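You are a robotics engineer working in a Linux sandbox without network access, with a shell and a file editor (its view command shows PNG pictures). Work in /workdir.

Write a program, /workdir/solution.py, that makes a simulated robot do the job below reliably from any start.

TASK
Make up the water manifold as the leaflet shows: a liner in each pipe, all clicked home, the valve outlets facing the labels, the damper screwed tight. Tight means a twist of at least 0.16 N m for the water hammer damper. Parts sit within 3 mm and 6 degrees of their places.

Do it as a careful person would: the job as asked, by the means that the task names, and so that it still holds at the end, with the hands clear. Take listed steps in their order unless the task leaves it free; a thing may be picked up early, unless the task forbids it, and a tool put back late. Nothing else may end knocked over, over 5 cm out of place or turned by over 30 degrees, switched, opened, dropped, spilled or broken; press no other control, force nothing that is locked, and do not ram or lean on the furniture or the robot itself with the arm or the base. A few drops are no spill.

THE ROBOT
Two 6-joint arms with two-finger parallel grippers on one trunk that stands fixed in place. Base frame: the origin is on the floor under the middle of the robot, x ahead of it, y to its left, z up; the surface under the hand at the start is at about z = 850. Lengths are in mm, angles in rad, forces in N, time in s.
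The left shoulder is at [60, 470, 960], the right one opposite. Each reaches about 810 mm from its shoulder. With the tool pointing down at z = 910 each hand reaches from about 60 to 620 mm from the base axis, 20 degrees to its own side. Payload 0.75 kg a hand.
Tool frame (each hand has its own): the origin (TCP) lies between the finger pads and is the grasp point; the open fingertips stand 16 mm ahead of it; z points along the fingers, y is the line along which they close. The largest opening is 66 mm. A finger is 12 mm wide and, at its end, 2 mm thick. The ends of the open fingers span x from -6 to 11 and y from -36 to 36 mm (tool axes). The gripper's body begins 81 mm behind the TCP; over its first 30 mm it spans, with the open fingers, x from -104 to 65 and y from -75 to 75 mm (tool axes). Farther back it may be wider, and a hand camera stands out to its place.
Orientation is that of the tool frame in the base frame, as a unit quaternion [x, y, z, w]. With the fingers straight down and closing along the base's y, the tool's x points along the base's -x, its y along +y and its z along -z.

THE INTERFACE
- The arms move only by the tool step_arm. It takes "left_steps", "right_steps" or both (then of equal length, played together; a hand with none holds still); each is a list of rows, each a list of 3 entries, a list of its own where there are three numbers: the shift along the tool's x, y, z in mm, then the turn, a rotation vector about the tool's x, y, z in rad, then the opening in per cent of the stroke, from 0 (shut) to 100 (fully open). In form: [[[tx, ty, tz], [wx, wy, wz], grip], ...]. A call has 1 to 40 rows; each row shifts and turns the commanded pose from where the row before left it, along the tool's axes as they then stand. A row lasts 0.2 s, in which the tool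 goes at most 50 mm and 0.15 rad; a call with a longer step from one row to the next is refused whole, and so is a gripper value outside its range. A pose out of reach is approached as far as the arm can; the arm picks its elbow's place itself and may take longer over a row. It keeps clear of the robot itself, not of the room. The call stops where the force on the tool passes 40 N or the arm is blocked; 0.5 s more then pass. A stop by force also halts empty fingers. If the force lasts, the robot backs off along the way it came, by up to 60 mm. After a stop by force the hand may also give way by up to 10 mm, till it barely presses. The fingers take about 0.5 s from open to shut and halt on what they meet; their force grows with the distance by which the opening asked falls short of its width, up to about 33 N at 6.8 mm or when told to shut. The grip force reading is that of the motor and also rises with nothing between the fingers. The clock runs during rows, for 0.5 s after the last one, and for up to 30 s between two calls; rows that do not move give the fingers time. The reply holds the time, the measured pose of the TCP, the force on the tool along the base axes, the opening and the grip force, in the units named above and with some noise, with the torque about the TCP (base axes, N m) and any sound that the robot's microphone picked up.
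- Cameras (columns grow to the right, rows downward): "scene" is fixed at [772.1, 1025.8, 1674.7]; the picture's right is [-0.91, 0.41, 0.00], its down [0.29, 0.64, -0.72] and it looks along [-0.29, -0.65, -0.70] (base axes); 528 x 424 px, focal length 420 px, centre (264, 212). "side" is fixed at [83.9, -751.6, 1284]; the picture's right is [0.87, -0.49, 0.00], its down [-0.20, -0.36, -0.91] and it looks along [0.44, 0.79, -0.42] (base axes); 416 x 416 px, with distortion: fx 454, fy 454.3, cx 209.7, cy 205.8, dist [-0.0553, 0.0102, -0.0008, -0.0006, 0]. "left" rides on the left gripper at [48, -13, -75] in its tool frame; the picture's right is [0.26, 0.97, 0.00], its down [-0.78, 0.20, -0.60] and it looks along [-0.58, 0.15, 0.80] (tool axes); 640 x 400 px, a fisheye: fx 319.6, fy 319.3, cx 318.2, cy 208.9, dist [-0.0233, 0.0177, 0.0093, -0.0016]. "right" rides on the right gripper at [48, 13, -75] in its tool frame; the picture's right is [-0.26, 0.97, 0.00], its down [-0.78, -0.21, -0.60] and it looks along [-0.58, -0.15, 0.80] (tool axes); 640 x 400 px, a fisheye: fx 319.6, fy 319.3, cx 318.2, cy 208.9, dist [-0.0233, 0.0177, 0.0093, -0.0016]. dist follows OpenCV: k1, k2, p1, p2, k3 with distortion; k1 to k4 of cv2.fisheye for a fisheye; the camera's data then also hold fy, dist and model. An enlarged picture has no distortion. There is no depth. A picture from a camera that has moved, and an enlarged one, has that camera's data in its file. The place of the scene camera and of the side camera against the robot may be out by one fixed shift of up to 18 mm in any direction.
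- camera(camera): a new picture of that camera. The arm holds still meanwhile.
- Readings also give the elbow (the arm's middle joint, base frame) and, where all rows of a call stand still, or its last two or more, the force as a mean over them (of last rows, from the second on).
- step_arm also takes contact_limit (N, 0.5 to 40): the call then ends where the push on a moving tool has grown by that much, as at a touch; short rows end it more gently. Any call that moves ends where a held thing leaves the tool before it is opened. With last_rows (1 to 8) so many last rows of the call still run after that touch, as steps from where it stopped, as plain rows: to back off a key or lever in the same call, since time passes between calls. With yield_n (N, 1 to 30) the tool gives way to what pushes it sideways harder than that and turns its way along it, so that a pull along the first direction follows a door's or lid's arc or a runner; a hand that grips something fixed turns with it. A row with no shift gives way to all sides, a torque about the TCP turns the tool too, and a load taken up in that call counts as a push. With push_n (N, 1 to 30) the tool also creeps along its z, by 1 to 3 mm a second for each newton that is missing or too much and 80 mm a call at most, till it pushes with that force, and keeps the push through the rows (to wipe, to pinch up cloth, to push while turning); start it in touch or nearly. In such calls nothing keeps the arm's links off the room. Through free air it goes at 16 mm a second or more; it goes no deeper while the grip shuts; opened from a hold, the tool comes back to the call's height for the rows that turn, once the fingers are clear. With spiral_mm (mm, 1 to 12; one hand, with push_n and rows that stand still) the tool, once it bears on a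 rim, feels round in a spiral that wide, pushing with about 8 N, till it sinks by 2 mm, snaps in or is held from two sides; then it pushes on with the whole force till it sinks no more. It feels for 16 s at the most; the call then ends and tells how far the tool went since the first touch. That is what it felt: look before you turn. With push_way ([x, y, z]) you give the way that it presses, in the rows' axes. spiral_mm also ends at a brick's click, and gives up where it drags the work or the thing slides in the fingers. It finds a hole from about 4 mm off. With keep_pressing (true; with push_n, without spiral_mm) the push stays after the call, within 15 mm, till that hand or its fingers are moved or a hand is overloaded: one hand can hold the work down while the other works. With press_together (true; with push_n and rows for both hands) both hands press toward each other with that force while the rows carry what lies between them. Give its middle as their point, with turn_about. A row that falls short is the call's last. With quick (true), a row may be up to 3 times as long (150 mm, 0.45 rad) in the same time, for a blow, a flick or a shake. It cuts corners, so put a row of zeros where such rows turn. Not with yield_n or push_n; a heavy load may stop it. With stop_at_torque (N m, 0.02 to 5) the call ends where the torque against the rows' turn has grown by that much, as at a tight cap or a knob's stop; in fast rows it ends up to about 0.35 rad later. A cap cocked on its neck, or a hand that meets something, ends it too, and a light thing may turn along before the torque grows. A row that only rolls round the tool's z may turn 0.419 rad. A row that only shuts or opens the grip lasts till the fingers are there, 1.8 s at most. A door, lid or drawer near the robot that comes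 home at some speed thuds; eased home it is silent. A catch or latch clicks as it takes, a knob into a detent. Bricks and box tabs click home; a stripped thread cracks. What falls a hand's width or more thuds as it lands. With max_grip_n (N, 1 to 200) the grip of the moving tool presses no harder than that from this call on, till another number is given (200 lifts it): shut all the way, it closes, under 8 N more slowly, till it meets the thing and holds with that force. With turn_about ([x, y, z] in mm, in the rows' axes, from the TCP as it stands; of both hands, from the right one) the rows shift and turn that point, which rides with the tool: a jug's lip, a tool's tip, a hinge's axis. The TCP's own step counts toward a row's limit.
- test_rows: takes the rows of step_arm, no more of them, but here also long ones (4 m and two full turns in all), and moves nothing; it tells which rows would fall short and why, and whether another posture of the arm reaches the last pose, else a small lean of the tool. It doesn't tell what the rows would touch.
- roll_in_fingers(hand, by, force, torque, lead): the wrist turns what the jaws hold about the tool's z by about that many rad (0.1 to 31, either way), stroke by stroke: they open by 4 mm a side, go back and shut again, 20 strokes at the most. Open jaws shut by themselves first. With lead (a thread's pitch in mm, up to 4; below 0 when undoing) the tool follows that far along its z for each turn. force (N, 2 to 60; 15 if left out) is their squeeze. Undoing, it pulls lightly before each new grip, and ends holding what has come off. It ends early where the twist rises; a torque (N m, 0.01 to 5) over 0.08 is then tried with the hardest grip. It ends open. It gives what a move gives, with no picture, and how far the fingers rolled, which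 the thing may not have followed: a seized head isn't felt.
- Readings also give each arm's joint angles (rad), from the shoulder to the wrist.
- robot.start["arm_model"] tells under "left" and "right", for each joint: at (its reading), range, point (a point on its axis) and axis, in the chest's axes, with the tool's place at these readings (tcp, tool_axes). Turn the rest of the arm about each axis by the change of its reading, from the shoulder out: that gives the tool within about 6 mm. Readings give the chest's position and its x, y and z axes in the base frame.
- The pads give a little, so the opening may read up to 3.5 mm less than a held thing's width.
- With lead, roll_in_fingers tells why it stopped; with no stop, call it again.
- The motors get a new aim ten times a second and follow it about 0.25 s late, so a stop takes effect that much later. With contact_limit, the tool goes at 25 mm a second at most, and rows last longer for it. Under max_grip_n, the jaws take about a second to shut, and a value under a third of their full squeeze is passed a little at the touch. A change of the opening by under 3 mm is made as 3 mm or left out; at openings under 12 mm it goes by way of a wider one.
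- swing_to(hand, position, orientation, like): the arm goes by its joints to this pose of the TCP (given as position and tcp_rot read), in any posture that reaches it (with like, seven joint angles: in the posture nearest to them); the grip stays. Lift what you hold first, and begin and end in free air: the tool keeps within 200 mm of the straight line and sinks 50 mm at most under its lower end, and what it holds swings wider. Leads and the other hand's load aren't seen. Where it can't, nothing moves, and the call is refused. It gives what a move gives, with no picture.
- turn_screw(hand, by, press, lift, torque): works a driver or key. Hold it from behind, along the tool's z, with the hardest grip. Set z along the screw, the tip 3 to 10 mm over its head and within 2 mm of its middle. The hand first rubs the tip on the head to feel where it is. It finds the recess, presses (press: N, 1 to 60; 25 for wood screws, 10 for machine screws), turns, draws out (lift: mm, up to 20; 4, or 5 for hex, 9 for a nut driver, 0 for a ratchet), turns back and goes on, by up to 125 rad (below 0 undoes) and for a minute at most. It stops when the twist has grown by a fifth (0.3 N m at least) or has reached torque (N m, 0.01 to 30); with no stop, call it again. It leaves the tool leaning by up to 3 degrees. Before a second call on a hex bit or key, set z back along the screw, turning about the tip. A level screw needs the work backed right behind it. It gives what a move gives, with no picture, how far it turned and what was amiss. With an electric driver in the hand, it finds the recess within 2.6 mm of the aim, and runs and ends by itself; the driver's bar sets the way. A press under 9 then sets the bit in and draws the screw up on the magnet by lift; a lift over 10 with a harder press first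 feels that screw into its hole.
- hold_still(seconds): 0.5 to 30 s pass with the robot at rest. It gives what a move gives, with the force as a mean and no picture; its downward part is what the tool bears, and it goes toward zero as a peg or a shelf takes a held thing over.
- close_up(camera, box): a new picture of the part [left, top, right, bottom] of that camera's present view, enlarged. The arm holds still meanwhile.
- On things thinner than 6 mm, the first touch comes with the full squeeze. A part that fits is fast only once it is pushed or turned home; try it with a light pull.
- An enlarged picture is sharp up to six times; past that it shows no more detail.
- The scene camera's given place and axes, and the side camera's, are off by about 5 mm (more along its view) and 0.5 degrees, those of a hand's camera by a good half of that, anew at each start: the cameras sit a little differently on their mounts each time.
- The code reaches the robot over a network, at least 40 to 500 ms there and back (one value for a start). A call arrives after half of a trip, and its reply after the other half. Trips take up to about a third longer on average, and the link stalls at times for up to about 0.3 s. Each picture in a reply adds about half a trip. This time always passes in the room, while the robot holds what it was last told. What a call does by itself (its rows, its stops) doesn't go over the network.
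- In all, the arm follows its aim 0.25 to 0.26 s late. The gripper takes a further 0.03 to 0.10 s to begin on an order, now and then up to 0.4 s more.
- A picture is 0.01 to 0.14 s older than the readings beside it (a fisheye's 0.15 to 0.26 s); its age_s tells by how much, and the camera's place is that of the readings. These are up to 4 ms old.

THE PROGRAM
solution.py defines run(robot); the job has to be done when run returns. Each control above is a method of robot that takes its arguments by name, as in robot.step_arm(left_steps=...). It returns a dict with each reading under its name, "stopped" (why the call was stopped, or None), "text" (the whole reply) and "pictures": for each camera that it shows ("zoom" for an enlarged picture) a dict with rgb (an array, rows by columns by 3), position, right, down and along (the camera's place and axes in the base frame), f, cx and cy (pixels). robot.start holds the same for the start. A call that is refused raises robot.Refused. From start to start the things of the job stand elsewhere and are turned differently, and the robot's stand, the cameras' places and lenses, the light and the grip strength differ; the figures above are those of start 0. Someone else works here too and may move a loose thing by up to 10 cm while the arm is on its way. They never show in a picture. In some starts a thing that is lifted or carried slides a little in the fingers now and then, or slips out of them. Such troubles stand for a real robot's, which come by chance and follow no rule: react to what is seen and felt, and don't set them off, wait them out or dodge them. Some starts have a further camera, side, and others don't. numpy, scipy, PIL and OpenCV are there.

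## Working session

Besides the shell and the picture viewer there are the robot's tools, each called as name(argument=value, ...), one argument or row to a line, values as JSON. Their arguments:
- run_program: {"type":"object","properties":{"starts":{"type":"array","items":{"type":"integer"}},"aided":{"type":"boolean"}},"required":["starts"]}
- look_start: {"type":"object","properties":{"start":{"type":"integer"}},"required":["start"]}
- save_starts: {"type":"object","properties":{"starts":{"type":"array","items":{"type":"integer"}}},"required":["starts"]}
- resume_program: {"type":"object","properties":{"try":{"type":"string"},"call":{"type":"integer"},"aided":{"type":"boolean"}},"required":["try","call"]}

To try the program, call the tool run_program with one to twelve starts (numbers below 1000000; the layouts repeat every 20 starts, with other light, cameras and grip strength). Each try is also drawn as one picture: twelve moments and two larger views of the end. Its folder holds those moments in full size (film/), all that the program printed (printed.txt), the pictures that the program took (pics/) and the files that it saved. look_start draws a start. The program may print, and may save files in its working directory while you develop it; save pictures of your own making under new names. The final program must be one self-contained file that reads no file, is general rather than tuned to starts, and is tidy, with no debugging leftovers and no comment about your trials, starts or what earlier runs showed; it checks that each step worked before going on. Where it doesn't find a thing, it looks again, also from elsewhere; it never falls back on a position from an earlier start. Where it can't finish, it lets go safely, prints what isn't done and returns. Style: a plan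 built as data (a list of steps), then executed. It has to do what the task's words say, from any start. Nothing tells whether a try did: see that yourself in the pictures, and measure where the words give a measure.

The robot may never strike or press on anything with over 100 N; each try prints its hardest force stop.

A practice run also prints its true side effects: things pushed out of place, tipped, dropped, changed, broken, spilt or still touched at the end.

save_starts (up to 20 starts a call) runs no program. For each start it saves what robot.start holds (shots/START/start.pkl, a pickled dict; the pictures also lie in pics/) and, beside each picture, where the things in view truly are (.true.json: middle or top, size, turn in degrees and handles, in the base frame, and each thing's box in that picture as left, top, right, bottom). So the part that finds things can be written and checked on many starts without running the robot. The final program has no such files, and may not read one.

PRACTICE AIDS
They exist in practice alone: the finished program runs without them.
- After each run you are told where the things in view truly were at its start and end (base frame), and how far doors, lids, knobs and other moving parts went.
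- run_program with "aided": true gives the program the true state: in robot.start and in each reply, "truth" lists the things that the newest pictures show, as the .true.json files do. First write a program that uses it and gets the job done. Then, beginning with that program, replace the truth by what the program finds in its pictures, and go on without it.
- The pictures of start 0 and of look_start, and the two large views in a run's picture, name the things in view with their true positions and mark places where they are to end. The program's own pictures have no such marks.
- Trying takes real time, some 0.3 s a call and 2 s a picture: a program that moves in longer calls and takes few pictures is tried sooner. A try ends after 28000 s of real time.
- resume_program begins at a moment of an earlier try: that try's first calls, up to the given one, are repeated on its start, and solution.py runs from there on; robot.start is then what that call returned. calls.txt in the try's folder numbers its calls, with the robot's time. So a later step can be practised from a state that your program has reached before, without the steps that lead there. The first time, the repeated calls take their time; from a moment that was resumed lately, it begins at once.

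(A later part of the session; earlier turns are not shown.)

```bash
cd /workdir; wc -l src/*.py; cat src/a_*.py src/b_*.py
```

```text
   178 src/a_geometry.py
   235 src/b_view.py
   346 src/c_shapes.py
    84 src/d_bench.py
   231 src/e_arm.py
    42 src/f_calibration.py
   310 src/g_finding.py
   133 src/h_workshop.py
   167 src/i_survey.py
   432 src/j_handling.py
   231 src/k_fitting.py
    85 src/z_plan.py
  2474 total
import copy
import itertools
import math
from collections import Counter
from dataclasses import dataclass, field, replace

import cv2
import numpy as np
from scipy.optimize import least_squares
from scipy.spatial import cKDTree
from scipy.spatial.transform import Rotation

# ---------------------------------------------------------------- geometry

X, Y, Z = np.eye(3)
DEG = math.pi / 180
DOWN = np.diag([-1.0, 1.0, -1.0])       # tool axes with the fingers straight down


class Trouble(Exception):
    """A step did not work; the caller may look again and retry."""


class Lost(Exception):
    """Trying again would not help."""


def vec(*values):
    return np.array(values, float)


def unit(v):
    return v / np.maximum(np.linalg.norm(v, axis=-1, keepdims=True), 1e-12)


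def norm(v):
    return float(np.linalg.norm(v))


def turn(rotvec):
    return cv2.Rodrigues(np.asarray(rotvec, float))[0]


def rotvec(rotation):
    return Rotation.from_matrix(rotation).as_rotvec()


def turn_onto(a, b):
    """The smallest rotation that takes direction a to direction b."""
    axis = np.cross(a, b)
    return turn(unit(axis) * math.atan2(norm(axis), a @ b))


def angle(a, b):
    return math.atan2(norm(np.cross(a, b)), a @ b)


def heading(v):
    return math.atan2(v[1], v[0])


def wrap(a):
    return (a + math.pi) % (2 * math.pi) - math.pi


def frame(rotation=None, origin=(0, 0, 0)):
    pose = np.eye(4)
    if rotation is not None:
        pose[:3, :3] = rotation
    pose[:3, 3] = origin
    return pose


def inverse(pose):
    return frame(pose[:3, :3].T, -pose[:3, :3].T @ pose[:3, 3])


def carry(pose, points):
    return np.asarray(points, float) @ pose[:3, :3].T + pose[:3, 3]


def shifted(pose, shift):
    return frame(pose[:3, :3], pose[:3, 3] + shift)


def from_twist(twist):
    return frame(turn(twist[:3]), twist[3:])


def to_twist(pose):
    return np.r_[rotvec(pose[:3, :3]), pose[:3, 3]]


def adjoint(pose):
    """Takes a twist from the pose's own frame to the outer one."""
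    rotation = pose[:3, :3]
    return np.block([[rotation, np.zeros((3, 3))], [np.cross(pose[:3, 3], rotation.T).T, rotation]])


def blend(a, b, share):
    """The pose that lies the given share of the way from a to b."""
    return a @ from_twist(to_twist(inverse(a) @ b) * share)


def stands(pose):
    return abs(pose[2, 2]) > 0.95


def circle(middle, radius, count=12):
    around = np.arange(count) * 2 * math.pi / count
    return middle + radius * np.c_[np.cos(around), np.sin(around), 0 * around]


class Chain:
    """One arm's six joints, as the robot describes them."""

    JOINTS = [0, 1, 3, 4, 5, 6]

    def __init__(self, start, side):
        model = start["arm_model"][side]
        chest = frame(np.array(start["chest axes"]).T, start["chest position"])
        self.home = np.array(model["at"])[self.JOINTS]
        self.low, self.high = np.array(model["range"])[self.JOINTS].T
        self.points = carry(chest, np.array(model["point"])[self.JOINTS])
        self.axes = unit(np.array(model["axis"])[self.JOINTS] @ chest[:3, :3].T)
        axes = Rotation.from_matrix(chest[:3, :3] @ np.array(model["tool_axes"]).T).as_matrix()
        self.tool = frame(axes, carry(chest, model["tcp"]))

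    def links(self, joints):
        """The tool's pose, and each joint's axis and a point on it."""
        rotation, shift = np.eye(3), np.zeros(3)
        axes, points = np.empty((6, 3)), np.empty((6, 3))
        for i in range(6):
            axes[i], points[i] = rotation @ self.axes[i], rotation @ self.points[i] + shift
            rotation = rotation @ turn(self.axes[i] * (joints[i] - self.home[i]))
            shift = points[i] - rotation @ self.points[i]
        return frame(rotation, shift) @ self.tool, axes, points

    def pose(self, joints):
        return self.links(joints)[0]

    def solve(self, goal, joints):
        """Joint angles near the given ones that reach the goal, or None."""
        joints = np.array(joints, float)
        for _ in range(40):
            pose, axes, points = self.links(joints)
            error = np.r_[(goal[:3, 3] - pose[:3, 3]) / 200, rotvec(goal[:3, :3] @ pose[:3, :3].T)]
            if norm(error) < 1e-4:
                return joints
            jacobian = np.r_[np.cross(axes, pose[:3, 3] - points).T / 200, axes.T]
            step = np.linalg.solve(jacobian.T @ jacobian + 1e-4 * np.eye(6), jacobian.T @ error)
            joints = np.clip(joints + step / max(1, np.abs(step).max() / 0.4), self.low, self.high)
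        return None

    def guess(self, goal):
        """Joint angles that reach the goal with the elbow up and the wrist bent downward, or None."""
        shoulder, elbow, wrist = self.points[[1, 2, 4]]
        upper, fore = norm(elbow - shoulder), norm(wrist - elbow)
        now, then = wrist - shoulder, carry(goal @ inverse(self.tool), wrist) - shoulder
        if not 120 < norm(then) < upper + fore - 0.5:
            return None

        def bend(span):
            return math.acos((span ** 2 - upper ** 2 - fore ** 2) / (2 * upper * fore))

        def lean(v):
            return math.atan2(math.hypot(*v[:2]), v[2]) - math.asin(fore * math.sin(bend(norm(v))) / norm(v))

        joints = self.home + (wrap(heading(then) - heading(now)) * self.axes[0, 2], lean(then) - lean(now),
                              bend(norm(then)) - bend(norm(now)), 0, 0, 0)
        pose, axes, points = self.links(joints)
        onward = unit(points[4] - points[3])
        joints[3] += math.atan2(np.cross(pose[:3, 2], goal[:3, 2]) @ axes[3],
                                np.cross(pose[:3, 2], onward) @ np.cross(goal[:3, 2], onward))
        joints[4] += angle(onward, goal[:3, 2]) - angle(onward, pose[:3, 2])
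        pose, axes, _ = self.links(joints)
        joints[5] += math.atan2(np.cross(pose[:3, 0], goal[:3, 0]) @ axes[5], pose[:3, 0] @ goal[:3, 0])
        return wrap(joints)


# ---------------------------------------------------------------- pictures

EDGE_HALF = 0.035       # tone step a pixel at which an edge counts by half


class View:
    """A picture with its lens and the camera's pose (x right, y down, z along)."""

    def __init__(self, picture, pose=None):
        self.rgb = picture["rgb"]
        self.focal = vec(picture["f"], picture.get("fy", picture["f"]))
        self.middle = vec(picture["cx"], picture["cy"]) - 0.5
        self.fisheye = picture["dist"] if picture.get("model") == "fisheye" else None
        axes = np.c_[picture["right"], picture["down"], picture["along"]]
        self.told = frame(Rotation.from_matrix(axes).as_matrix(), picture["position"])
        self.pose = self.told if pose is None else pose
        self.size = vec(self.rgb.shape[1], self.rgb.shape[0])
        self.hand = None        # (tool pose, opening) of the hand that carries the camera
        self.screens = []       # things that hide what is behind them, as (shape, pose)
        self.blurred = {}

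    @property
    def eye(self):
        return self.pose[:3, 3]

    def tones(self, step=1):
        """Log brightness and two log colour ratios, smoothed for reading every step pixels."""
        if step not in self.blurred:
            logs = np.log(cv2.GaussianBlur(self.rgb.astype(np.float32), (0, 0), 0.7 * step) + 25)
            red, green, blue = np.moveaxis(logs, 2, 0)
            self.blurred[step] = np.dstack([logs.mean(2), 2.5 * (red - green), 2.5 * ((red + green) / 2 - blue)])
        return self.blurred[step]

    def bend(self, theta):
        k, square = self.fisheye, theta ** 2
        return 1 + square * (k[0] + square * (k[1] + square * (k[2] + square * k[3])))

    def project(self, points):
        local = (np.asarray(points, float) - self.eye) @ self.pose[:3, :3]
        if self.fisheye is None:
            scale = 1 / np.maximum(local[..., 2], 1e-3)
        else:
            radius = np.maximum(np.hypot(local[..., 0], local[..., 1]), 1e-9)
            theta = np.minimum(np.arctan2(radius, local[..., 2]), 1.5)
            scale = theta * self.bend(theta) / radius
        return local[..., :2] * scale[..., None] * self.focal + self.middle

    def rays(self, pixels):
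        flat = (np.asarray(pixels, float) - self.middle) / self.focal
        if self.fisheye is not None:
            bent = np.maximum(np.linalg.norm(flat, axis=-1), 1e-9)
            theta = bent
            for _ in range(6):
                theta = bent / self.bend(theta)
            flat = flat * (np.tan(theta) / bent)[..., None]
        return unit(np.concatenate([flat, np.ones_like(flat[..., :1])], -1)) @ self.pose[:3, :3].T

    def on_level(self, pixels, height):
        rays = self.rays(pixels)
        return self.eye + rays * ((height - self.eye[2]) / np.minimum(rays[..., 2], -1e-3))[..., None]

    def shows(self, pixels, margin=2):
        return np.all((pixels >= margin) & (pixels <= self.size - 1 - margin), axis=-1)

    def sees(self, points):
        """Which points are in the picture and not behind the hand's own fingers."""
        seen = self.shows(self.project(points), 3)
        if self.hand is not None:
            back = inverse(self.hand[0])
            seen &= ~behind_fingers(carry(back, self.eye), carry(back, points), self.hand[1])
        for shape, pose in self.screens:
            seen &= ~shape.hides(carry(inverse(pose), points), carry(inverse(pose), self.eye))
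        return seen

    def past_fingers(self):
        """Which pixels look past the hand's own fingers."""
        pixels = np.stack(np.meshgrid(*(np.arange(2, size, 4) for size in self.size)), -1)
        back = inverse(self.hand[0])
        points = carry(back, self.eye + 200 * self.rays(pixels.reshape(-1, 2)))
        free = ~behind_fingers(carry(back, self.eye), points, self.hand[1]).reshape(pixels.shape[:2])
        return cv2.resize(cv2.erode(free.astype(np.uint8), np.ones((3, 3))), self.rgb.shape[1::-1]) > 0

    def scale_at(self, point):
        """Pixels to the millimetre at that point."""
        across = unit(np.cross(point - self.eye, self.pose[:3, 0]))
        return norm(self.project(point + across) - self.project(point))

    def read(self, pixels, step=1):
        grid = np.asarray(pixels, np.float32).reshape(len(pixels), -1, 2)
        values = cv2.remap(self.tones(step), grid, None, cv2.INTER_LINEAR, borderMode=cv2.BORDER_REPLICATE)
        return values.reshape(np.shape(pixels)[:-1] + (3,))


def edge_strength(slope, cues):
    """How much of an edge each tone slope is; a cue's direction says what is expected, its length how surely."""
    size = np.linalg.norm(slope, axis=-1)
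    sure = np.linalg.norm(cues, axis=1)[:, None]
    return np.maximum(size * (1 - sure) + np.einsum("nkc,nc->nk", slope, cues), 0)


def edge_weight(strength):
    return strength ** 2 / (strength ** 2 + EDGE_HALF ** 2) * (1 + np.minimum(strength, 0.2) / 0.2) / 2


class Outline:
    """The edges that a shape at some pose should show in one view."""

    def __init__(self, view, shape, pose):
        points, tangents, outwards, cues = shape.edges(carry(inverse(pose), view.eye))
        keep = view.sees(carry(pose, points))
        self.view, self.points, self.cues = view, points[keep], cues[keep]
        world = carry(pose, self.points)
        self.pixels = view.project(world)
        self.slopes = np.stack([view.project(world + 0.1 * axis) - self.pixels for axis in pose[:3, :3].T], 2) / 0.1
        along = np.einsum("nij,nj->ni", self.slopes, unit(tangents[keep]))
        self.lengths = np.linalg.norm(along, axis=1) / np.linalg.norm(self.slopes, axis=(1, 2)) * math.sqrt(2)
        normals = unit(along)[:, ::-1] * (-1, 1)
        facing = np.einsum("ni,nij,nj->n", normals, self.slopes, outwards[keep])
        self.normals = normals * np.where(facing < 0, -1, 1)[:, None]

    def jacobian(self, directions):
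        """How the edge points move along the given picture directions under a twist of the shape."""
        gradient = np.einsum("ni,nij->nj", np.broadcast_to(directions, self.pixels.shape), self.slopes)
        return np.c_[np.cross(self.points, gradient), gradient]

    def best_shift(self, reach, step):
        """The shift in the picture, up to reach pixels, that lays the outline on most edges."""
        count = math.ceil(reach / step)
        shifts = np.mgrid[-count:count + 1, -count:count + 1].reshape(2, -1).T * float(step)
        shifts = shifts[np.linalg.norm(shifts, axis=1) <= reach + step / 2]
        some = slice(None, None, 1 + len(self.pixels) // 200)
        places, across = self.pixels[some, None] + shifts, self.normals[some, None] * step
        slope = (self.view.read(places + across, step) - self.view.read(places - across, step)) / 2
        score = self.lengths[some] @ edge_weight(edge_strength(slope, self.cues[some]))
        return shifts[np.argmax(score * (1 - 0.1 * np.linalg.norm(shifts, axis=1) / reach))]

    def edges_near(self, reach, step):
        """For each sample, the few strongest edges along its normal: offsets and weights."""
        count = math.ceil(reach / step) + 5
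        offsets = np.arange(-count, count + 1.0) * step
        line = self.pixels[:, None] + self.normals[:, None] * offsets[:, None]
        along = self.normals[:, None, ::-1] * (1.5, -1.5) * step
        tones = sum(self.view.read(line + k * along, step) for k in range(-2, 3)) / 5
        slope = (tones[:, 2:] - tones[:, :-2]) / 2
        shading = np.clip(0, np.minimum(slope[:, :-6], slope[:, 6:]), np.maximum(slope[:, :-6], slope[:, 6:]))
        strength = edge_strength(slope[:, 3:-3] - shading, self.cues)
        before, here, after = strength[:, :-2], strength[:, 1:-1], strength[:, 2:]
        place = offsets[5:-5] + step * np.clip((after - before) / (2 * (2 * here - before - after) + 1e-9), -0.5, 0.5)
        weight = ((here > before) & (here >= after)) * edge_weight(here)
        best = np.argsort(-weight, axis=1)[:, :4]
        return np.take_along_axis(place, best, 1), np.take_along_axis(weight, best, 1)


@dataclass
class Fit:
    pose: np.ndarray
    support: float = 0.0    # share of the expected edges that were found
    count: float = 0.0      # edge samples in view; foreshortened ones count less
    information: np.ndarray = field(default_factory=lambda: np.zeros((6, 6)))
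    doubt: float = 0.0      # for how far it lies from where it was expected


def best_fit(fits):
    """The fit that explains most: edges that were found count for it, missing ones against it."""
    most = max(fit.count for fit in fits) + 1e-9
    return max(fits, key=lambda fit: (fit.support - 0.35) * fit.count / most - fit.doubt)


def spread(turns, shifts, about=np.eye(4)):
    """Inverse covariance of a twist from its spreads (degrees, mm) about and along the axes of the given frame."""
    weights = 1 / np.r_[np.broadcast_to(turns, 3) * DEG, np.broadcast_to(shifts, 3)] ** 2
    basis = adjoint(inverse(about))
    return basis.T @ np.diag(weights) @ basis


def reading_step(pixels):
    return 2 ** int(np.clip(round(math.log2(max(pixels, 1))), 0, 4))


def fit_edges(views, shape, pose, prior, reach=0.0, slack=1.5, anchor=None):
    """Move the shape from the given pose till its edges lie on the pictures' edges.

    prior is the inverse covariance of a twist about the anchor pose, in the shape's frame. The shape is first
    sought up to reach mm sideways in the first view; after that its edges may be slack mm off.
    """
    anchor = pose if anchor is None else anchor
    scales = [view.scale_at(carry(pose, shape.middle)) for view in views]
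    if reach:
        outline = Outline(views[0], shape, pose)
        if len(outline.points) < 10:
            return Fit(pose)
        shift = outline.best_shift(reach * scales[0], reading_step(max(reach / 9, slack / 2) * scales[0]))
        jacobian = np.r_[outline.jacobian(vec(1, 0)), outline.jacobian(vec(0, 1))]
        goal = np.repeat(shift, len(outline.points))
        weight = 100 / len(goal)
        pose = pose @ from_twist(np.linalg.solve(weight * jacobian.T @ jacobian + prior, weight * jacobian.T @ goal))
    result = Fit(pose)
    for level in list(np.geomspace(slack, 0.25, math.ceil(math.log2(slack / 0.25)) + 1)) + [0.2]:
        terms = []
        for view, scale in zip(views, scales):
            outline, width = Outline(view, shape, pose), max(level * scale, 0.9)
            if len(outline.points) >= 6:
                place, weight = outline.edges_near(2.5 * width + 1, reading_step(width / 1.5))
                terms.append((outline.jacobian(outline.normals) / width, place / width, weight, outline.lengths))
        if not terms:
            return Fit(pose)
        jacobian, place, weight, lengths = (np.concatenate(part) for part in zip(*terms))
        gone, step = to_twist(inverse(anchor) @ pose), np.zeros(6)
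        for _ in range(5):
            pull = weight * np.exp(-0.5 * (place - (jacobian @ step)[:, None]) ** 2)
            total = pull.sum(1)
            trust = lengths * total / (total + 0.15) * np.minimum(total, 1) / 2
            goal = (pull * place).sum(1) / (total + 1e-9)
            information = jacobian.T @ (jacobian * trust[:, None])
            step = np.linalg.solve(information + prior, jacobian.T @ (trust * goal) - prior @ gone)
        pose = pose @ from_twist(step)
        found = (np.minimum(2.5 * weight, 1) * np.exp(-0.5 * ((place - (jacobian @ step)[:, None]) / 1.4) ** 2)).max(1)
        gone = to_twist(inverse(anchor) @ pose)
        result = Fit(pose, float(np.average(found, weights=lengths)), float(lengths.sum()), information, 0.004 * gone @ prior @ gone)
    return result


def fit_part(view, shape, pose, prior, reach=0.0, slack=1.5, tries=0, doubt=0.0):
    """The best fit_edges from the pose, from any turn of a part's corners about its axis, and from further tries."""
    scatter = np.random.default_rng(0).standard_normal((tries, 6)) @ np.linalg.cholesky(np.linalg.inv(prior)).T
    fits = []
    for twist, spin in zip([np.zeros(6)] * len(shape.spins) + list(scatter), itertools.cycle(shape.spins)):
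        spun = frame(turn(Z * spin))
        fits.append(fit_edges([view], shape, pose @ from_twist(twist) @ spun, adjoint(spun).T @ prior @ adjoint(spun),
                              reach, slack, pose @ spun))
    fit = best_fit(fits)
    fit.doubt += doubt
    return fit
```

```bash
cd /workdir; cat src/c_*.py src/d_*.py
```

```text
# ---------------------------------------------------------------- shapes

# Tone of each material (see View.tones) against that of the bench's wood, and how far it can be relied on.
WOOD_HUE = vec(0.27, 0.52)
MATERIALS = {
    "wood": (vec(0, 0, 0), 1.0),
    "white": (vec(0.25, -0.25, -0.5), 1.0),
    "grey": (vec(-0.45, -0.3, -0.6), 0.9),
    "steel": (vec(-0.1, -0.3, -0.6), 0.6),
    "mirror": (vec(-0.3, 0, 0), 0.2),
    "brass": (vec(-0.3, 0.4, 1.6), 0.8),
    "dark": (vec(-1.2, -0.3, -0.5), 0.9),
    "bore": (vec(-0.8, 0.7, 1.2), 0.8),
    "red": (vec(-0.5, 2.6, 0.6), 1.0),
    "blue": (vec(-0.4, -1.3, -2.4), 1.0),
    "green": (vec(-0.4, -1.9, -0.2), 1.0),
    "yellow": (vec(-0.1, 0, 1.5), 1.0),
}


def cue(inner, outer):
    """What an edge from one material to another should look like; outer None is any background."""
    if outer is None:
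        return 0.4 * cue(inner, "wood")
    (first, a), (second, b) = MATERIALS[inner], MATERIALS[outer]
    return unit(second - first) * min(a, b)


class Turned:
    """A solid of revolution. Its profile runs (height, radius, material from there on) from foot to top."""

    def __init__(self, profile, place=np.eye(4), rough=(), creases=()):
        self.place = place
        self.creases = set(creases)     # rings that show although the material is the same on both sides
        self.height, self.radius = np.array([p[:2] for p in profile], float).T
        self.materials = [p[2] for p in profile[:-1]]
        self.rough = set(rough)         # faces that are not truly round and give no outline
        self.normals = unit(np.c_[np.diff(self.height), -np.diff(self.radius)])     # (radial, axial)

    def blocks(self, points, eye):
        """Whether the solid lies between each point and the eye (both in the part's frame)."""
        back = inverse(self.place)
        p, d = carry(back, points)[:, None], unit(carry(back, eye) - carry(back, points))[:, None]
        z0, z1, r0, r1 = self.height[:-1], self.height[1:], self.radius[:-1], self.radius[1:]
        flat = np.abs(z1 - z0) < 1e-6
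        slope = (r1 - r0) / np.where(flat, 1, z1 - z0)
        here, rate = r0 + slope * (p[..., 2] - z0), slope * d[..., 2]
        a = (d[..., :2] ** 2).sum(-1) - rate ** 2
        b = (p[..., :2] * d[..., :2]).sum(-1) - here * rate
        root = b ** 2 - a * ((p[..., :2] ** 2).sum(-1) - here ** 2)
        hit = np.zeros(root.shape, bool)
        for sign in (-1, 1):
            t = (-b + sign * np.sqrt(np.maximum(root, 0))) / np.where(np.abs(a) < 1e-9, 1e-9, a)
            z = p[..., 2] + t * d[..., 2]
            hit |= ~flat & (root > 0) & (t > 0) & ((z - z0) * (z - z1) < 0)
        t = (z0 - p[..., 2]) / np.where(np.abs(d[..., 2]) < 1e-9, 1e-9, d[..., 2])
        reach = np.linalg.norm(p[..., :2] + t[..., None] * d[..., :2], axis=-1)
        return (hit | flat & (t > 0) & ((reach - r0) * (reach - r1) < 0)).any(1)

    def edges(self, eye, behind, pitch):
        """Outline and material borders as seen from the eye, hidden or not, with a lift off the surface."""
        eye = carry(inverse(self.place), eye)
        rows = []
        for i, (radial, axial) in enumerate(self.normals):
            z0, z1, r0, r1 = *self.height[i:i + 2], *self.radius[i:i + 2]
            cosine = (radial * r0 + axial * (z0 - eye[2])) / (radial * math.hypot(*eye[:2]) + 1e-9)
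            if i in self.rough or radial < 0.1 or abs(cosine) >= 1:
                continue
            count = int(math.hypot(z1 - z0, r1 - r0) / pitch)
            share = (np.arange(count)[:, None] + 0.5) / max(count, 1)
            for sign in (-1, 1):
                a = heading(eye) + sign * math.acos(cosine)
                out = vec(math.cos(a), math.sin(a), 0)
                line, normal = out * (r1 - r0) + Z * (z1 - z0), out * radial + Z * axial
                rows.append(np.c_[out * r0 + Z * z0 + share * line,
                                  np.tile(np.r_[line, normal, cue(self.materials[i], behind), normal], (count, 1))])
        for i in range(1, len(self.normals)):
            if i in self.rough or i - 1 in self.rough:
                continue
            a = np.arange(0.05, 2 * math.pi, pitch / self.radius[i])
            out = np.c_[np.cos(a), np.sin(a), 0 * a]
            ring = out * self.radius[i] + Z * self.height[i]
            lower, upper = (out * n[0] + Z * n[1] for n in self.normals[i - 1:i + 1])
            sight = unit(eye - ring)
            front, then = (lower * sight).sum(1) > 0.03, (upper * sight).sum(1) > 0.03
            before, after = self.materials[i - 1:i + 1]
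            onward = np.cross(upper + lower, np.cross(Z, out))
            hollow = min(self.normals[i - 1][0], self.normals[i][0]) < -0.1
            convex = self.normals[i - 1][0] * self.normals[i][1] - self.normals[i - 1][1] * self.normals[i][0] > 0
            cases = [(front & then & (before != after or i in self.creases), onward, cue(before, after)),
                     (front & ~then & convex, upper + lower, cue(before, after if hollow else behind)),
                     (~front & then & convex, upper + lower, cue(after, before if hollow else behind))]
            for keep, outward, look in cases:
                rows.append(np.c_[ring, np.cross(Z, out), outward, np.tile(look, (len(a), 1)), unit(upper + lower)][keep])
        rows = np.vstack(rows)
        axes = self.place[:3, :3].T
        return carry(self.place, rows[:, :3]), rows[:, 3:6] @ axes, rows[:, 6:9] @ axes, rows[:, 9:12], rows[:, 12:] @ axes

    def skin(self, pitch):
        """Points spread over the surface, with their normals and materials."""
        points, normals, names = [], [], []
        for i, (radial, axial) in enumerate(self.normals):
            z0, z1, r0, r1 = *self.height[i:i + 2], *self.radius[i:i + 2]
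            count = round(math.hypot(z1 - z0, r1 - r0) / pitch)
            for share in (np.arange(count) + 0.5) / max(count, 1):
                r = r0 + share * (r1 - r0)
                a = np.arange(0, 2 * math.pi, pitch / r)
                out = np.c_[np.cos(a), np.sin(a), 0 * a]
                points.append(out * r + Z * (z0 + share * (z1 - z0)))
                normals.append(out * radial + Z * axial)
                names += [self.materials[i]] * len(a)
        return carry(self.place, np.vstack(points)), np.vstack(normals) @ self.place[:3, :3].T, np.array(names)


class Prism:
    """A regular prism between two heights, with a corner toward +x."""

    def __init__(self, low, high, corner, sides, material):
        self.low, self.high, self.sides, self.material = low, high, sides, material
        self.corners = circle(np.zeros(3), corner, sides)
        self.faces = unit(self.corners + np.roll(self.corners, -1, 0))
        self.planes = np.r_[np.c_[self.faces, np.full(sides, corner * math.cos(math.pi / sides))],
                            [(0, 0, 1, high), (0, 0, -1, -low)]]

    def blocks(self, points, eye):
        return crosses(self.planes, eye, points)

    def edges(self, eye, behind, pitch):
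        rows, count = [], self.sides
        front = self.planes[:, :3] @ eye > self.planes[:, 3]
        for i, (corner, onward) in enumerate(zip(self.corners, np.roll(self.corners, -1, 0) - self.corners)):
            low, high = corner + Z * self.low, corner + Z * self.high
            for start, line, other in ((low, high - low, (i - 1) % count), (high, onward, count), (low, onward, count + 1)):
                if front[i] != front[other] or front[i] and self.material == "brass":
                    lift = unit(self.planes[i, :3] + self.planes[other, :3])
                    look = cue(self.material, behind) * (front[i] != front[other])
                    share = np.linspace(0.1, 0.9, int(norm(line) / pitch))[:, None]
                    rows.append(np.c_[start + share * line, np.tile(np.r_[line, lift, look, lift], (len(share), 1))])
        return np.split(np.vstack(rows), 5, axis=1)

    def skin(self, pitch):
        u, v = np.mgrid[0.1:1:0.2, self.low + pitch / 2:self.high:pitch].reshape(2, -1, 1)
        points = [a * (1 - u) + b * u + Z * v for a, b in zip(self.corners, np.roll(self.corners, -1, 0))]
        return np.vstack(points), np.repeat(self.faces, len(u), 0), np.full(self.sides * len(u), self.material)


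class Block:
    """A box that hides what is in it or behind it."""

    def __init__(self, low, high):
        self.low, self.high = vec(*low), vec(*high)
        self.planes = np.c_[np.r_[np.eye(3), -np.eye(3)], np.r_[self.high, -self.low]]

    def hides(self, points, eye):
        return crosses(self.planes, eye, points)


def crosses(planes, eye, points):
    """Whether the line from the eye to each point passes through the convex solid n . p <= d."""
    rate = (points - eye) @ planes[:, :3].T
    t = (planes[:, 3] - planes[:, :3] @ eye) / np.where(np.abs(rate) < 1e-9, 1e-9, rate)
    return np.where(rate < 0, t, 0).max(1, initial=0) < np.where(rate >= 0, t, 1).min(1, initial=1)


class Shape:
    """Solids in one frame: the origin is the middle of the foot, z points to the top."""

    def __init__(self, *solids, behind="wood", pitch=1.3):
        self.solids, self.behind, self.pitch = solids, behind, pitch
        self.length, self.radius = solids[0].height.max(), solids[0].radius.max()
        self.middle = Z * self.length / 2
        self.sunk = -1.0    # what lies under this height is out of sight
        self.skin = [np.concatenate(part) for part in zip(*(s.skin(1.6) for s in solids))]
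        names, counts = np.unique(self.skin[2][self.skin[2] != "dark"], return_counts=True)
        self.colour = names[np.argmax(counts)]
        sides = [solid.sides for solid in solids if isinstance(solid, Prism)]
        self.spins = [k * 2 * math.pi / sides[0] / 3 for k in range(3)] if sides else [0.0]

    def aloft(self):
        """The same shape against an unknown background."""
        other = copy.copy(self)
        other.behind = None
        return other

    def above(self, height):
        """The same shape standing in a hole of that depth."""
        other = copy.copy(self)
        other.sunk, other.skin = height, [part[self.skin[0][:, 2] > height] for part in self.skin]
        other.middle = Z * (height + self.length) / 2
        return other

    def hides(self, points, eye):
        return np.any([solid.blocks(points, eye) for solid in self.solids], axis=0)

    def edges(self, eye):
        parts = zip(*(solid.edges(eye, self.behind, self.pitch) for solid in self.solids))
        points, tangents, outwards, cues, lifts = (np.concatenate(part) for part in parts)
        seen = ~self.hides(points + 0.08 * lifts, eye) & (points[:, 2] > self.sunk)
        return points[seen], tangents[seen], outwards[seen], cues[seen]


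FINGERTIP = 16.0
# A finger as planes (n, d) with n . p <= d inside, in tool axes with y counted outward from the pad.
FINGER = np.array([(0, 0, 1, 17.2), (0, -1, -0.07, -0.1), (0, 1, 0.47, 10.0), (0, 1, 0, 27.5),
                   (-1, 0, 0.42, 12.0), (1, 0, 0.33, 13.6), (0, 0, -1, 72.0)])


def behind_fingers(eye, points, opening):
    """Whether a finger lies between the eye and each point (tool axes)."""
    return np.any([crosses(FINGER, eye * (1, sign, 1) - Y * opening / 2, points * (1, sign, 1) - Y * opening / 2)
                   for sign in (1, -1)], axis=0)


MARK = 22.4             # a pipe has a thick line this far from its foot
LINER_FLANGE = 1.7


def pipe_shape(length, colour, lined=False):
    """A pipe is open at its top and shut at its foot."""
    wall = [(0, 0, colour), (0, 6.2, colour), (1.3, 7.5, colour),
            (MARK - 0.7, 7.5, "dark"), (MARK + 0.7, 7.5, colour), (length - 0.6, 7.5, colour)]
    if lined:
        top = length + LINER_FLANGE
        return Shape(Turned(wall + [(length, 7.05, "mirror"), (top, 7.05, "mirror"), (top, 4.25, "dark"), (top, 0, None)],
                            creases=[7]), behind=None, pitch=1.0)
    return Shape(Turned(wall + [(length, 6.9, colour), (length, 6.2, colour), (length - 0.6, 5.65, "dark"),
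                                (length - 0.6, 0, None)]), pitch=1.0)


def wheel_shape(colour):
    return Shape(Turned([(0, 0, "dark"), (0, 3.4, colour), (0, 8, colour), (10, 8, colour), (10, 15.2, colour),
                         (11.7, 16.1, colour), (20.8, 16.1, colour), (22.7, 15.2, colour), (22.7, 0, None)],
                        rough=[5], creases=[2, 7]), Prism(11.7, 20.8, 17, 10, colour))


SOCKET = [(20, 0, "dark"), (20, 7.65, "dark"), (1.2, 7.65, "white"), (0, 9.2, "white"), (0, 12.3, "white"),
          (3, 12.9, "white"), (14, 12.9, "white"), (17, 12.4, "white")]
OUTLET_HEIGHT = 34.8
SHAPES = {
    "damper": Shape(Turned([(0, 0, "brass"), (0, 6.5, "brass"), (1, 7.4, "brass"), (12, 7.4, "brass"), (22, 7.4, "brass"),
                            (22, 12.3, "mirror"), (27, 16, "mirror"), (74.5, 16, "mirror"), (81, 12.6, "mirror"),
                            (84, 5.5, "mirror"), (84, 0, None)]), Prism(12, 22, 13.86, 6, "brass")),
    "short pipe": pipe_shape(84, "grey"),
    "long pipe": pipe_shape(128, "grey"),
    "pipe stub": pipe_shape(58, "red"),
    "liner": Shape(Turned([(0, 0, "mirror"), (0, 4.4, "mirror"), (1.6, 5.25, "mirror"), (25, 5.25, "mirror"),
                           (25, 7.05, "mirror"), (26.7, 7.05, "steel"), (26.7, 4.25, "dark"), (26.7, 0, None)]), pitch=0.8),
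    "stop end": Shape(Turned(SOCKET + [(27.9, 12.4, "white"), (31.9, 8.8, "white"), (31.9, 0, None)], creases=[9])),
    "valve": Shape(Turned(SOCKET + [(45.9, 12.4, "white"), (49.9, 8.8, "white"), (49.9, 3.2, "brass"),
                                    (59.8, 3.2, "brass"), (61.3, 2.2, "brass"), (61.3, 0, None)], creases=[9]),
                   Turned([(8, 0, "white"), (8, 8.45, "white"), (19.3, 8.45, "brass"), (19.3, 10.3, "brass"),
                           (29.2, 10.3, "brass"), (29.2, 6.5, "dark"), (29.2, 0, None)],
                          frame(turn(Y * math.pi / 2), Z * OUTLET_HEIGHT))),
    "blue wheel": wheel_shape("blue"),
    "green wheel": wheel_shape("green"),
    "yellow wheel": wheel_shape("yellow"),
}
LINED = {kind: pipe_shape(SHAPES[kind].length, SHAPES[kind].colour, True) for kind in SHAPES if "pipe" in kind}

PORT_PITCH = 60.0
PORT_TOP = 75.0
LABEL_AT = vec(-44.0, 0, 18.2)
LABEL_HALF = vec(7.5, 25.0, 0)
PORTS = {"sink": 2, "washer": 1, "dishes": 0, "spare": -1, "damper": -2}
LABEL_COLOURS = {"sink": "blue", "washer": "green", "dishes": "yellow", "spare": "white", "damper": "white"}


def line_rows(start, line, outward, look, count):
    """Samples of a straight edge, as rows of point, tangent, outward direction and cue."""
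    return np.c_[start + np.linspace(0.03, 0.97, count)[:, None] * line, np.tile(np.r_[line, outward, look], (count, 1))]


class Manifold:
    """The labels and port mouths. The origin is on the bench under the middle port, the labels lie toward -x."""

    middle = vec(-20, 0, 45)
    blocks = board, body = Block((-56, -165, 0), (40, 165, 19)), Block((-18, -158, 0), (18, 158, 76))

    def __init__(self):
        rows = []
        for name, index in PORTS.items():
            for across, along, count in ((X, Y, 24), (-X, Y, 24), (Y, X, 8), (-Y, X, 8)):
                start = LABEL_AT + Y * index * PORT_PITCH + (across - along) * LABEL_HALF
                rows.append(line_rows(start, 2 * along * LABEL_HALF, across, cue(LABEL_COLOURS[name], "wood"), count))
        self.labels = np.vstack(rows)
        collet = [(60, 12.5, "brass"), (72, 12.5, "brass"), (72, 11.55, "white"), (75, 11.55, "white"),
                  (75, 9.2, "white"), (73.8, 7.65, "white"), (72, 7.65, "bore"), (60, 7.65, None)]
        self.collet = Shape(Turned(collet, rough=[0]), behind=None, pitch=1.8)
        boss = [(60, 13.5, "brass"), (73.3, 13.5, "brass"), (74, 12.9, "brass"), (74, 9.2, "brass"), (72.5, 7.65, "bore"),
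                (60, 7.65, None)]
        self.boss = Shape(Turned(boss, rough=[0], creases=[1, 2, 3]), behind=None, pitch=1.8)

    def edges(self, eye):
        parts = [np.split(self.labels, 4, axis=1)]
        for index in (2, 1, 0, -1):
            points, *rest = self.collet.edges(eye - Y * index * PORT_PITCH)
            parts.append([points + Y * index * PORT_PITCH, *rest])
        return [np.concatenate(part) for part in zip(*parts)]


class Rack:
    """The two steps with holes in which the pipes come. The origin is on the bench, amid the pipes' holes."""

    HOLES = np.array([(0, y, 0) for y in (-66, -22, 22, 66)])
    FLOOR = 6.0     # what stands in a hole stands this much higher than the bench
    middle = vec(28, 0, 20)
    blocks = Block((-19, -88, 0), (28, 88, 27)), Block((28, -88, 0), (75, 88, 18))

    def __init__(self):
        rows, ring = [], circle(np.zeros(3), 1, 16)
        for step, holes, radius in zip(self.blocks, (self.HOLES, self.HOLES + 56 * X), (8.2, 5.7)):
            size = step.high - step.low
            for start, line, outward in ((step.high, -X * size, Y), (step.high, -Y * size, X), (step.high - Y * size, -X * size, -Y)):
                rows.append(line_rows(start, line, outward, np.zeros(3), int(norm(line) / 3)))
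            rows += [np.c_[hole + Z * size + radius * ring, np.cross(Z, ring), ring, np.tile(cue("dark", None), (16, 1))]
                     for hole in holes]
        self.rows = np.vstack(rows)

    def edges(self, eye):
        return np.split(self.rows, 4, axis=1)


class Leaflet:
    """The page on its stand. The origin is its lower right corner, it runs along +y and leans back toward +x."""

    SLOPE = vec(148, 0, 268)    # from the lower edge to the upper one
    WIDTH = 440.0
    middle = SLOPE / 2
    foot = Block((0, 0, 0), (192, WIDTH, 5))

    def __init__(self):
        self.blocks = [self.foot] + [Block((x - 4, 0, 0), (x + 4, self.WIDTH, 8 + x * self.SLOPE[2] / self.SLOPE[0]))
                                     for x in range(0, 152, 4)]
        up = unit(self.SLOPE)
        self.rows = np.vstack([line_rows(start, line, outward, cue("white", behind), 70) for start, line, outward, behind in
                               ((0, self.SLOPE, -Y, None), (0, Y * 240, -up, "wood"), (self.SLOPE, Y * 240, up, None))])

    def edges(self, eye):
        return np.split(self.rows, 4, axis=1)

    def hides(self, points, eye):
        front = unit(np.cross(self.SLOPE, Y))
        return crosses(np.array([(*front, 3), (*-front, 9), (0, -1, 0, 3), (0, 1, 0, self.WIDTH), (0, 0, -1, 0),
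                                 (0, 0, 1, self.SLOPE[2])]), eye, points) | self.foot.hides(points, eye)


# ---------------------------------------------------------------- what stands in the way

def box_points(low, high, pitch):
    """Points on the faces of a box."""
    grid = np.stack(np.meshgrid(*(np.linspace(a, b, max(2, round((b - a) / pitch) + 1)) for a, b in zip(low, high))), -1)
    points = grid.reshape(-1, 3)
    return points[((points == low) | (points == high)).any(1)]


def finger_points():
    rows = []
    for z in (16, 12, 8, 4, 0, -5, -10, -16, -22, -30, -38, -46, -56, -68):
        back = FINGERTIP - z
        for x in np.linspace(max(-3.5 - 0.42 * back, -30), min(7 + 0.3 * back, 27), 3 + int(back) // 14):
            rows += [(x, y, z) for y in np.linspace(0.07 * back, min(1 + 0.47 * back, 26), 2 + int(back) // 25)]
    return np.array(rows)


FINGER_POINTS = finger_points()
BODY_POINTS = np.vstack([box_points((-42, -78, -100), (28, 78, -72), 11),      # rail
                         box_points((38, -28, -94), (65, 28, -68), 10),        # camera
                         box_points((-122, -26, -140), (-42, 26, -94), 13),    # bracket opposite the camera
                         box_points((-40, -36, -230), (28, 36, -100), 24)])    # wrist


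def hand_points(opening):
    finger = FINGER_POINTS + Y * opening / 2
    return np.vstack([finger, finger * (1, -1, 1), BODY_POINTS])


class Relief:
    """How high things stand over each spot of the bench."""

    CELL = 2.0
    CORNER = vec(-100, -900)

    def __init__(self, level):
        self.level = level
        self.heights = np.full((550, 950), level, np.float32)

    def copy(self):
        other = Relief(self.level)
        other.heights = self.heights.copy()
        return other

    def cells(self, points):
        index = np.rint((np.asarray(points)[..., :2] - self.CORNER) / self.CELL).astype(int)
        return np.clip(index[..., 0], 0, 549), np.clip(index[..., 1], 0, 949)

    def add_points(self, points):
        np.maximum.at(self.heights, self.cells(points), points[:, 2].astype(np.float32))

    def add_slab(self, corners, top, outside=False):
        mask = np.zeros(self.heights.shape, np.uint8)
        cv2.fillPoly(mask, [np.c_[self.cells(corners)[::-1]].astype(np.int32)], 1)
        covered = (mask > 0) != outside
        self.heights[covered] = np.maximum(self.heights[covered], top)

    def add_block(self, block, pose):
        (x0, y0, _), (x1, y1, top) = block.low, block.high
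        self.add_slab(carry(pose, [(x0, y0, 0), (x1, y0, 0), (x1, y1, 0), (x0, y1, 0)]), pose[2, 3] + top)

    def merged(self, other):
        both = self.copy()
        np.maximum(both.heights, other.heights, out=both.heights)
        return both

    def grown(self, margin, rise=0.0):
        """The relief with everything on the bench wider by the margin and higher by the rise."""
        other, size = Relief(self.level), 2 * round(margin / self.CELL) + 1
        other.heights = cv2.dilate(self.heights, cv2.getStructuringElement(cv2.MORPH_ELLIPSE, (size, size)))
        other.heights[other.heights > self.level + 1] += rise
        return other

    def gap(self, points):
        """The least height of the points over what is under them."""
        return float((points[..., 2] - self.heights[self.cells(points)]).min())

    def hits(self, points):
        """How many of the points lie in something that stands on the bench."""
        heights = self.heights[self.cells(points)]
        return int(((points[..., 2] < heights) & (heights > self.level + 1)).sum())
```

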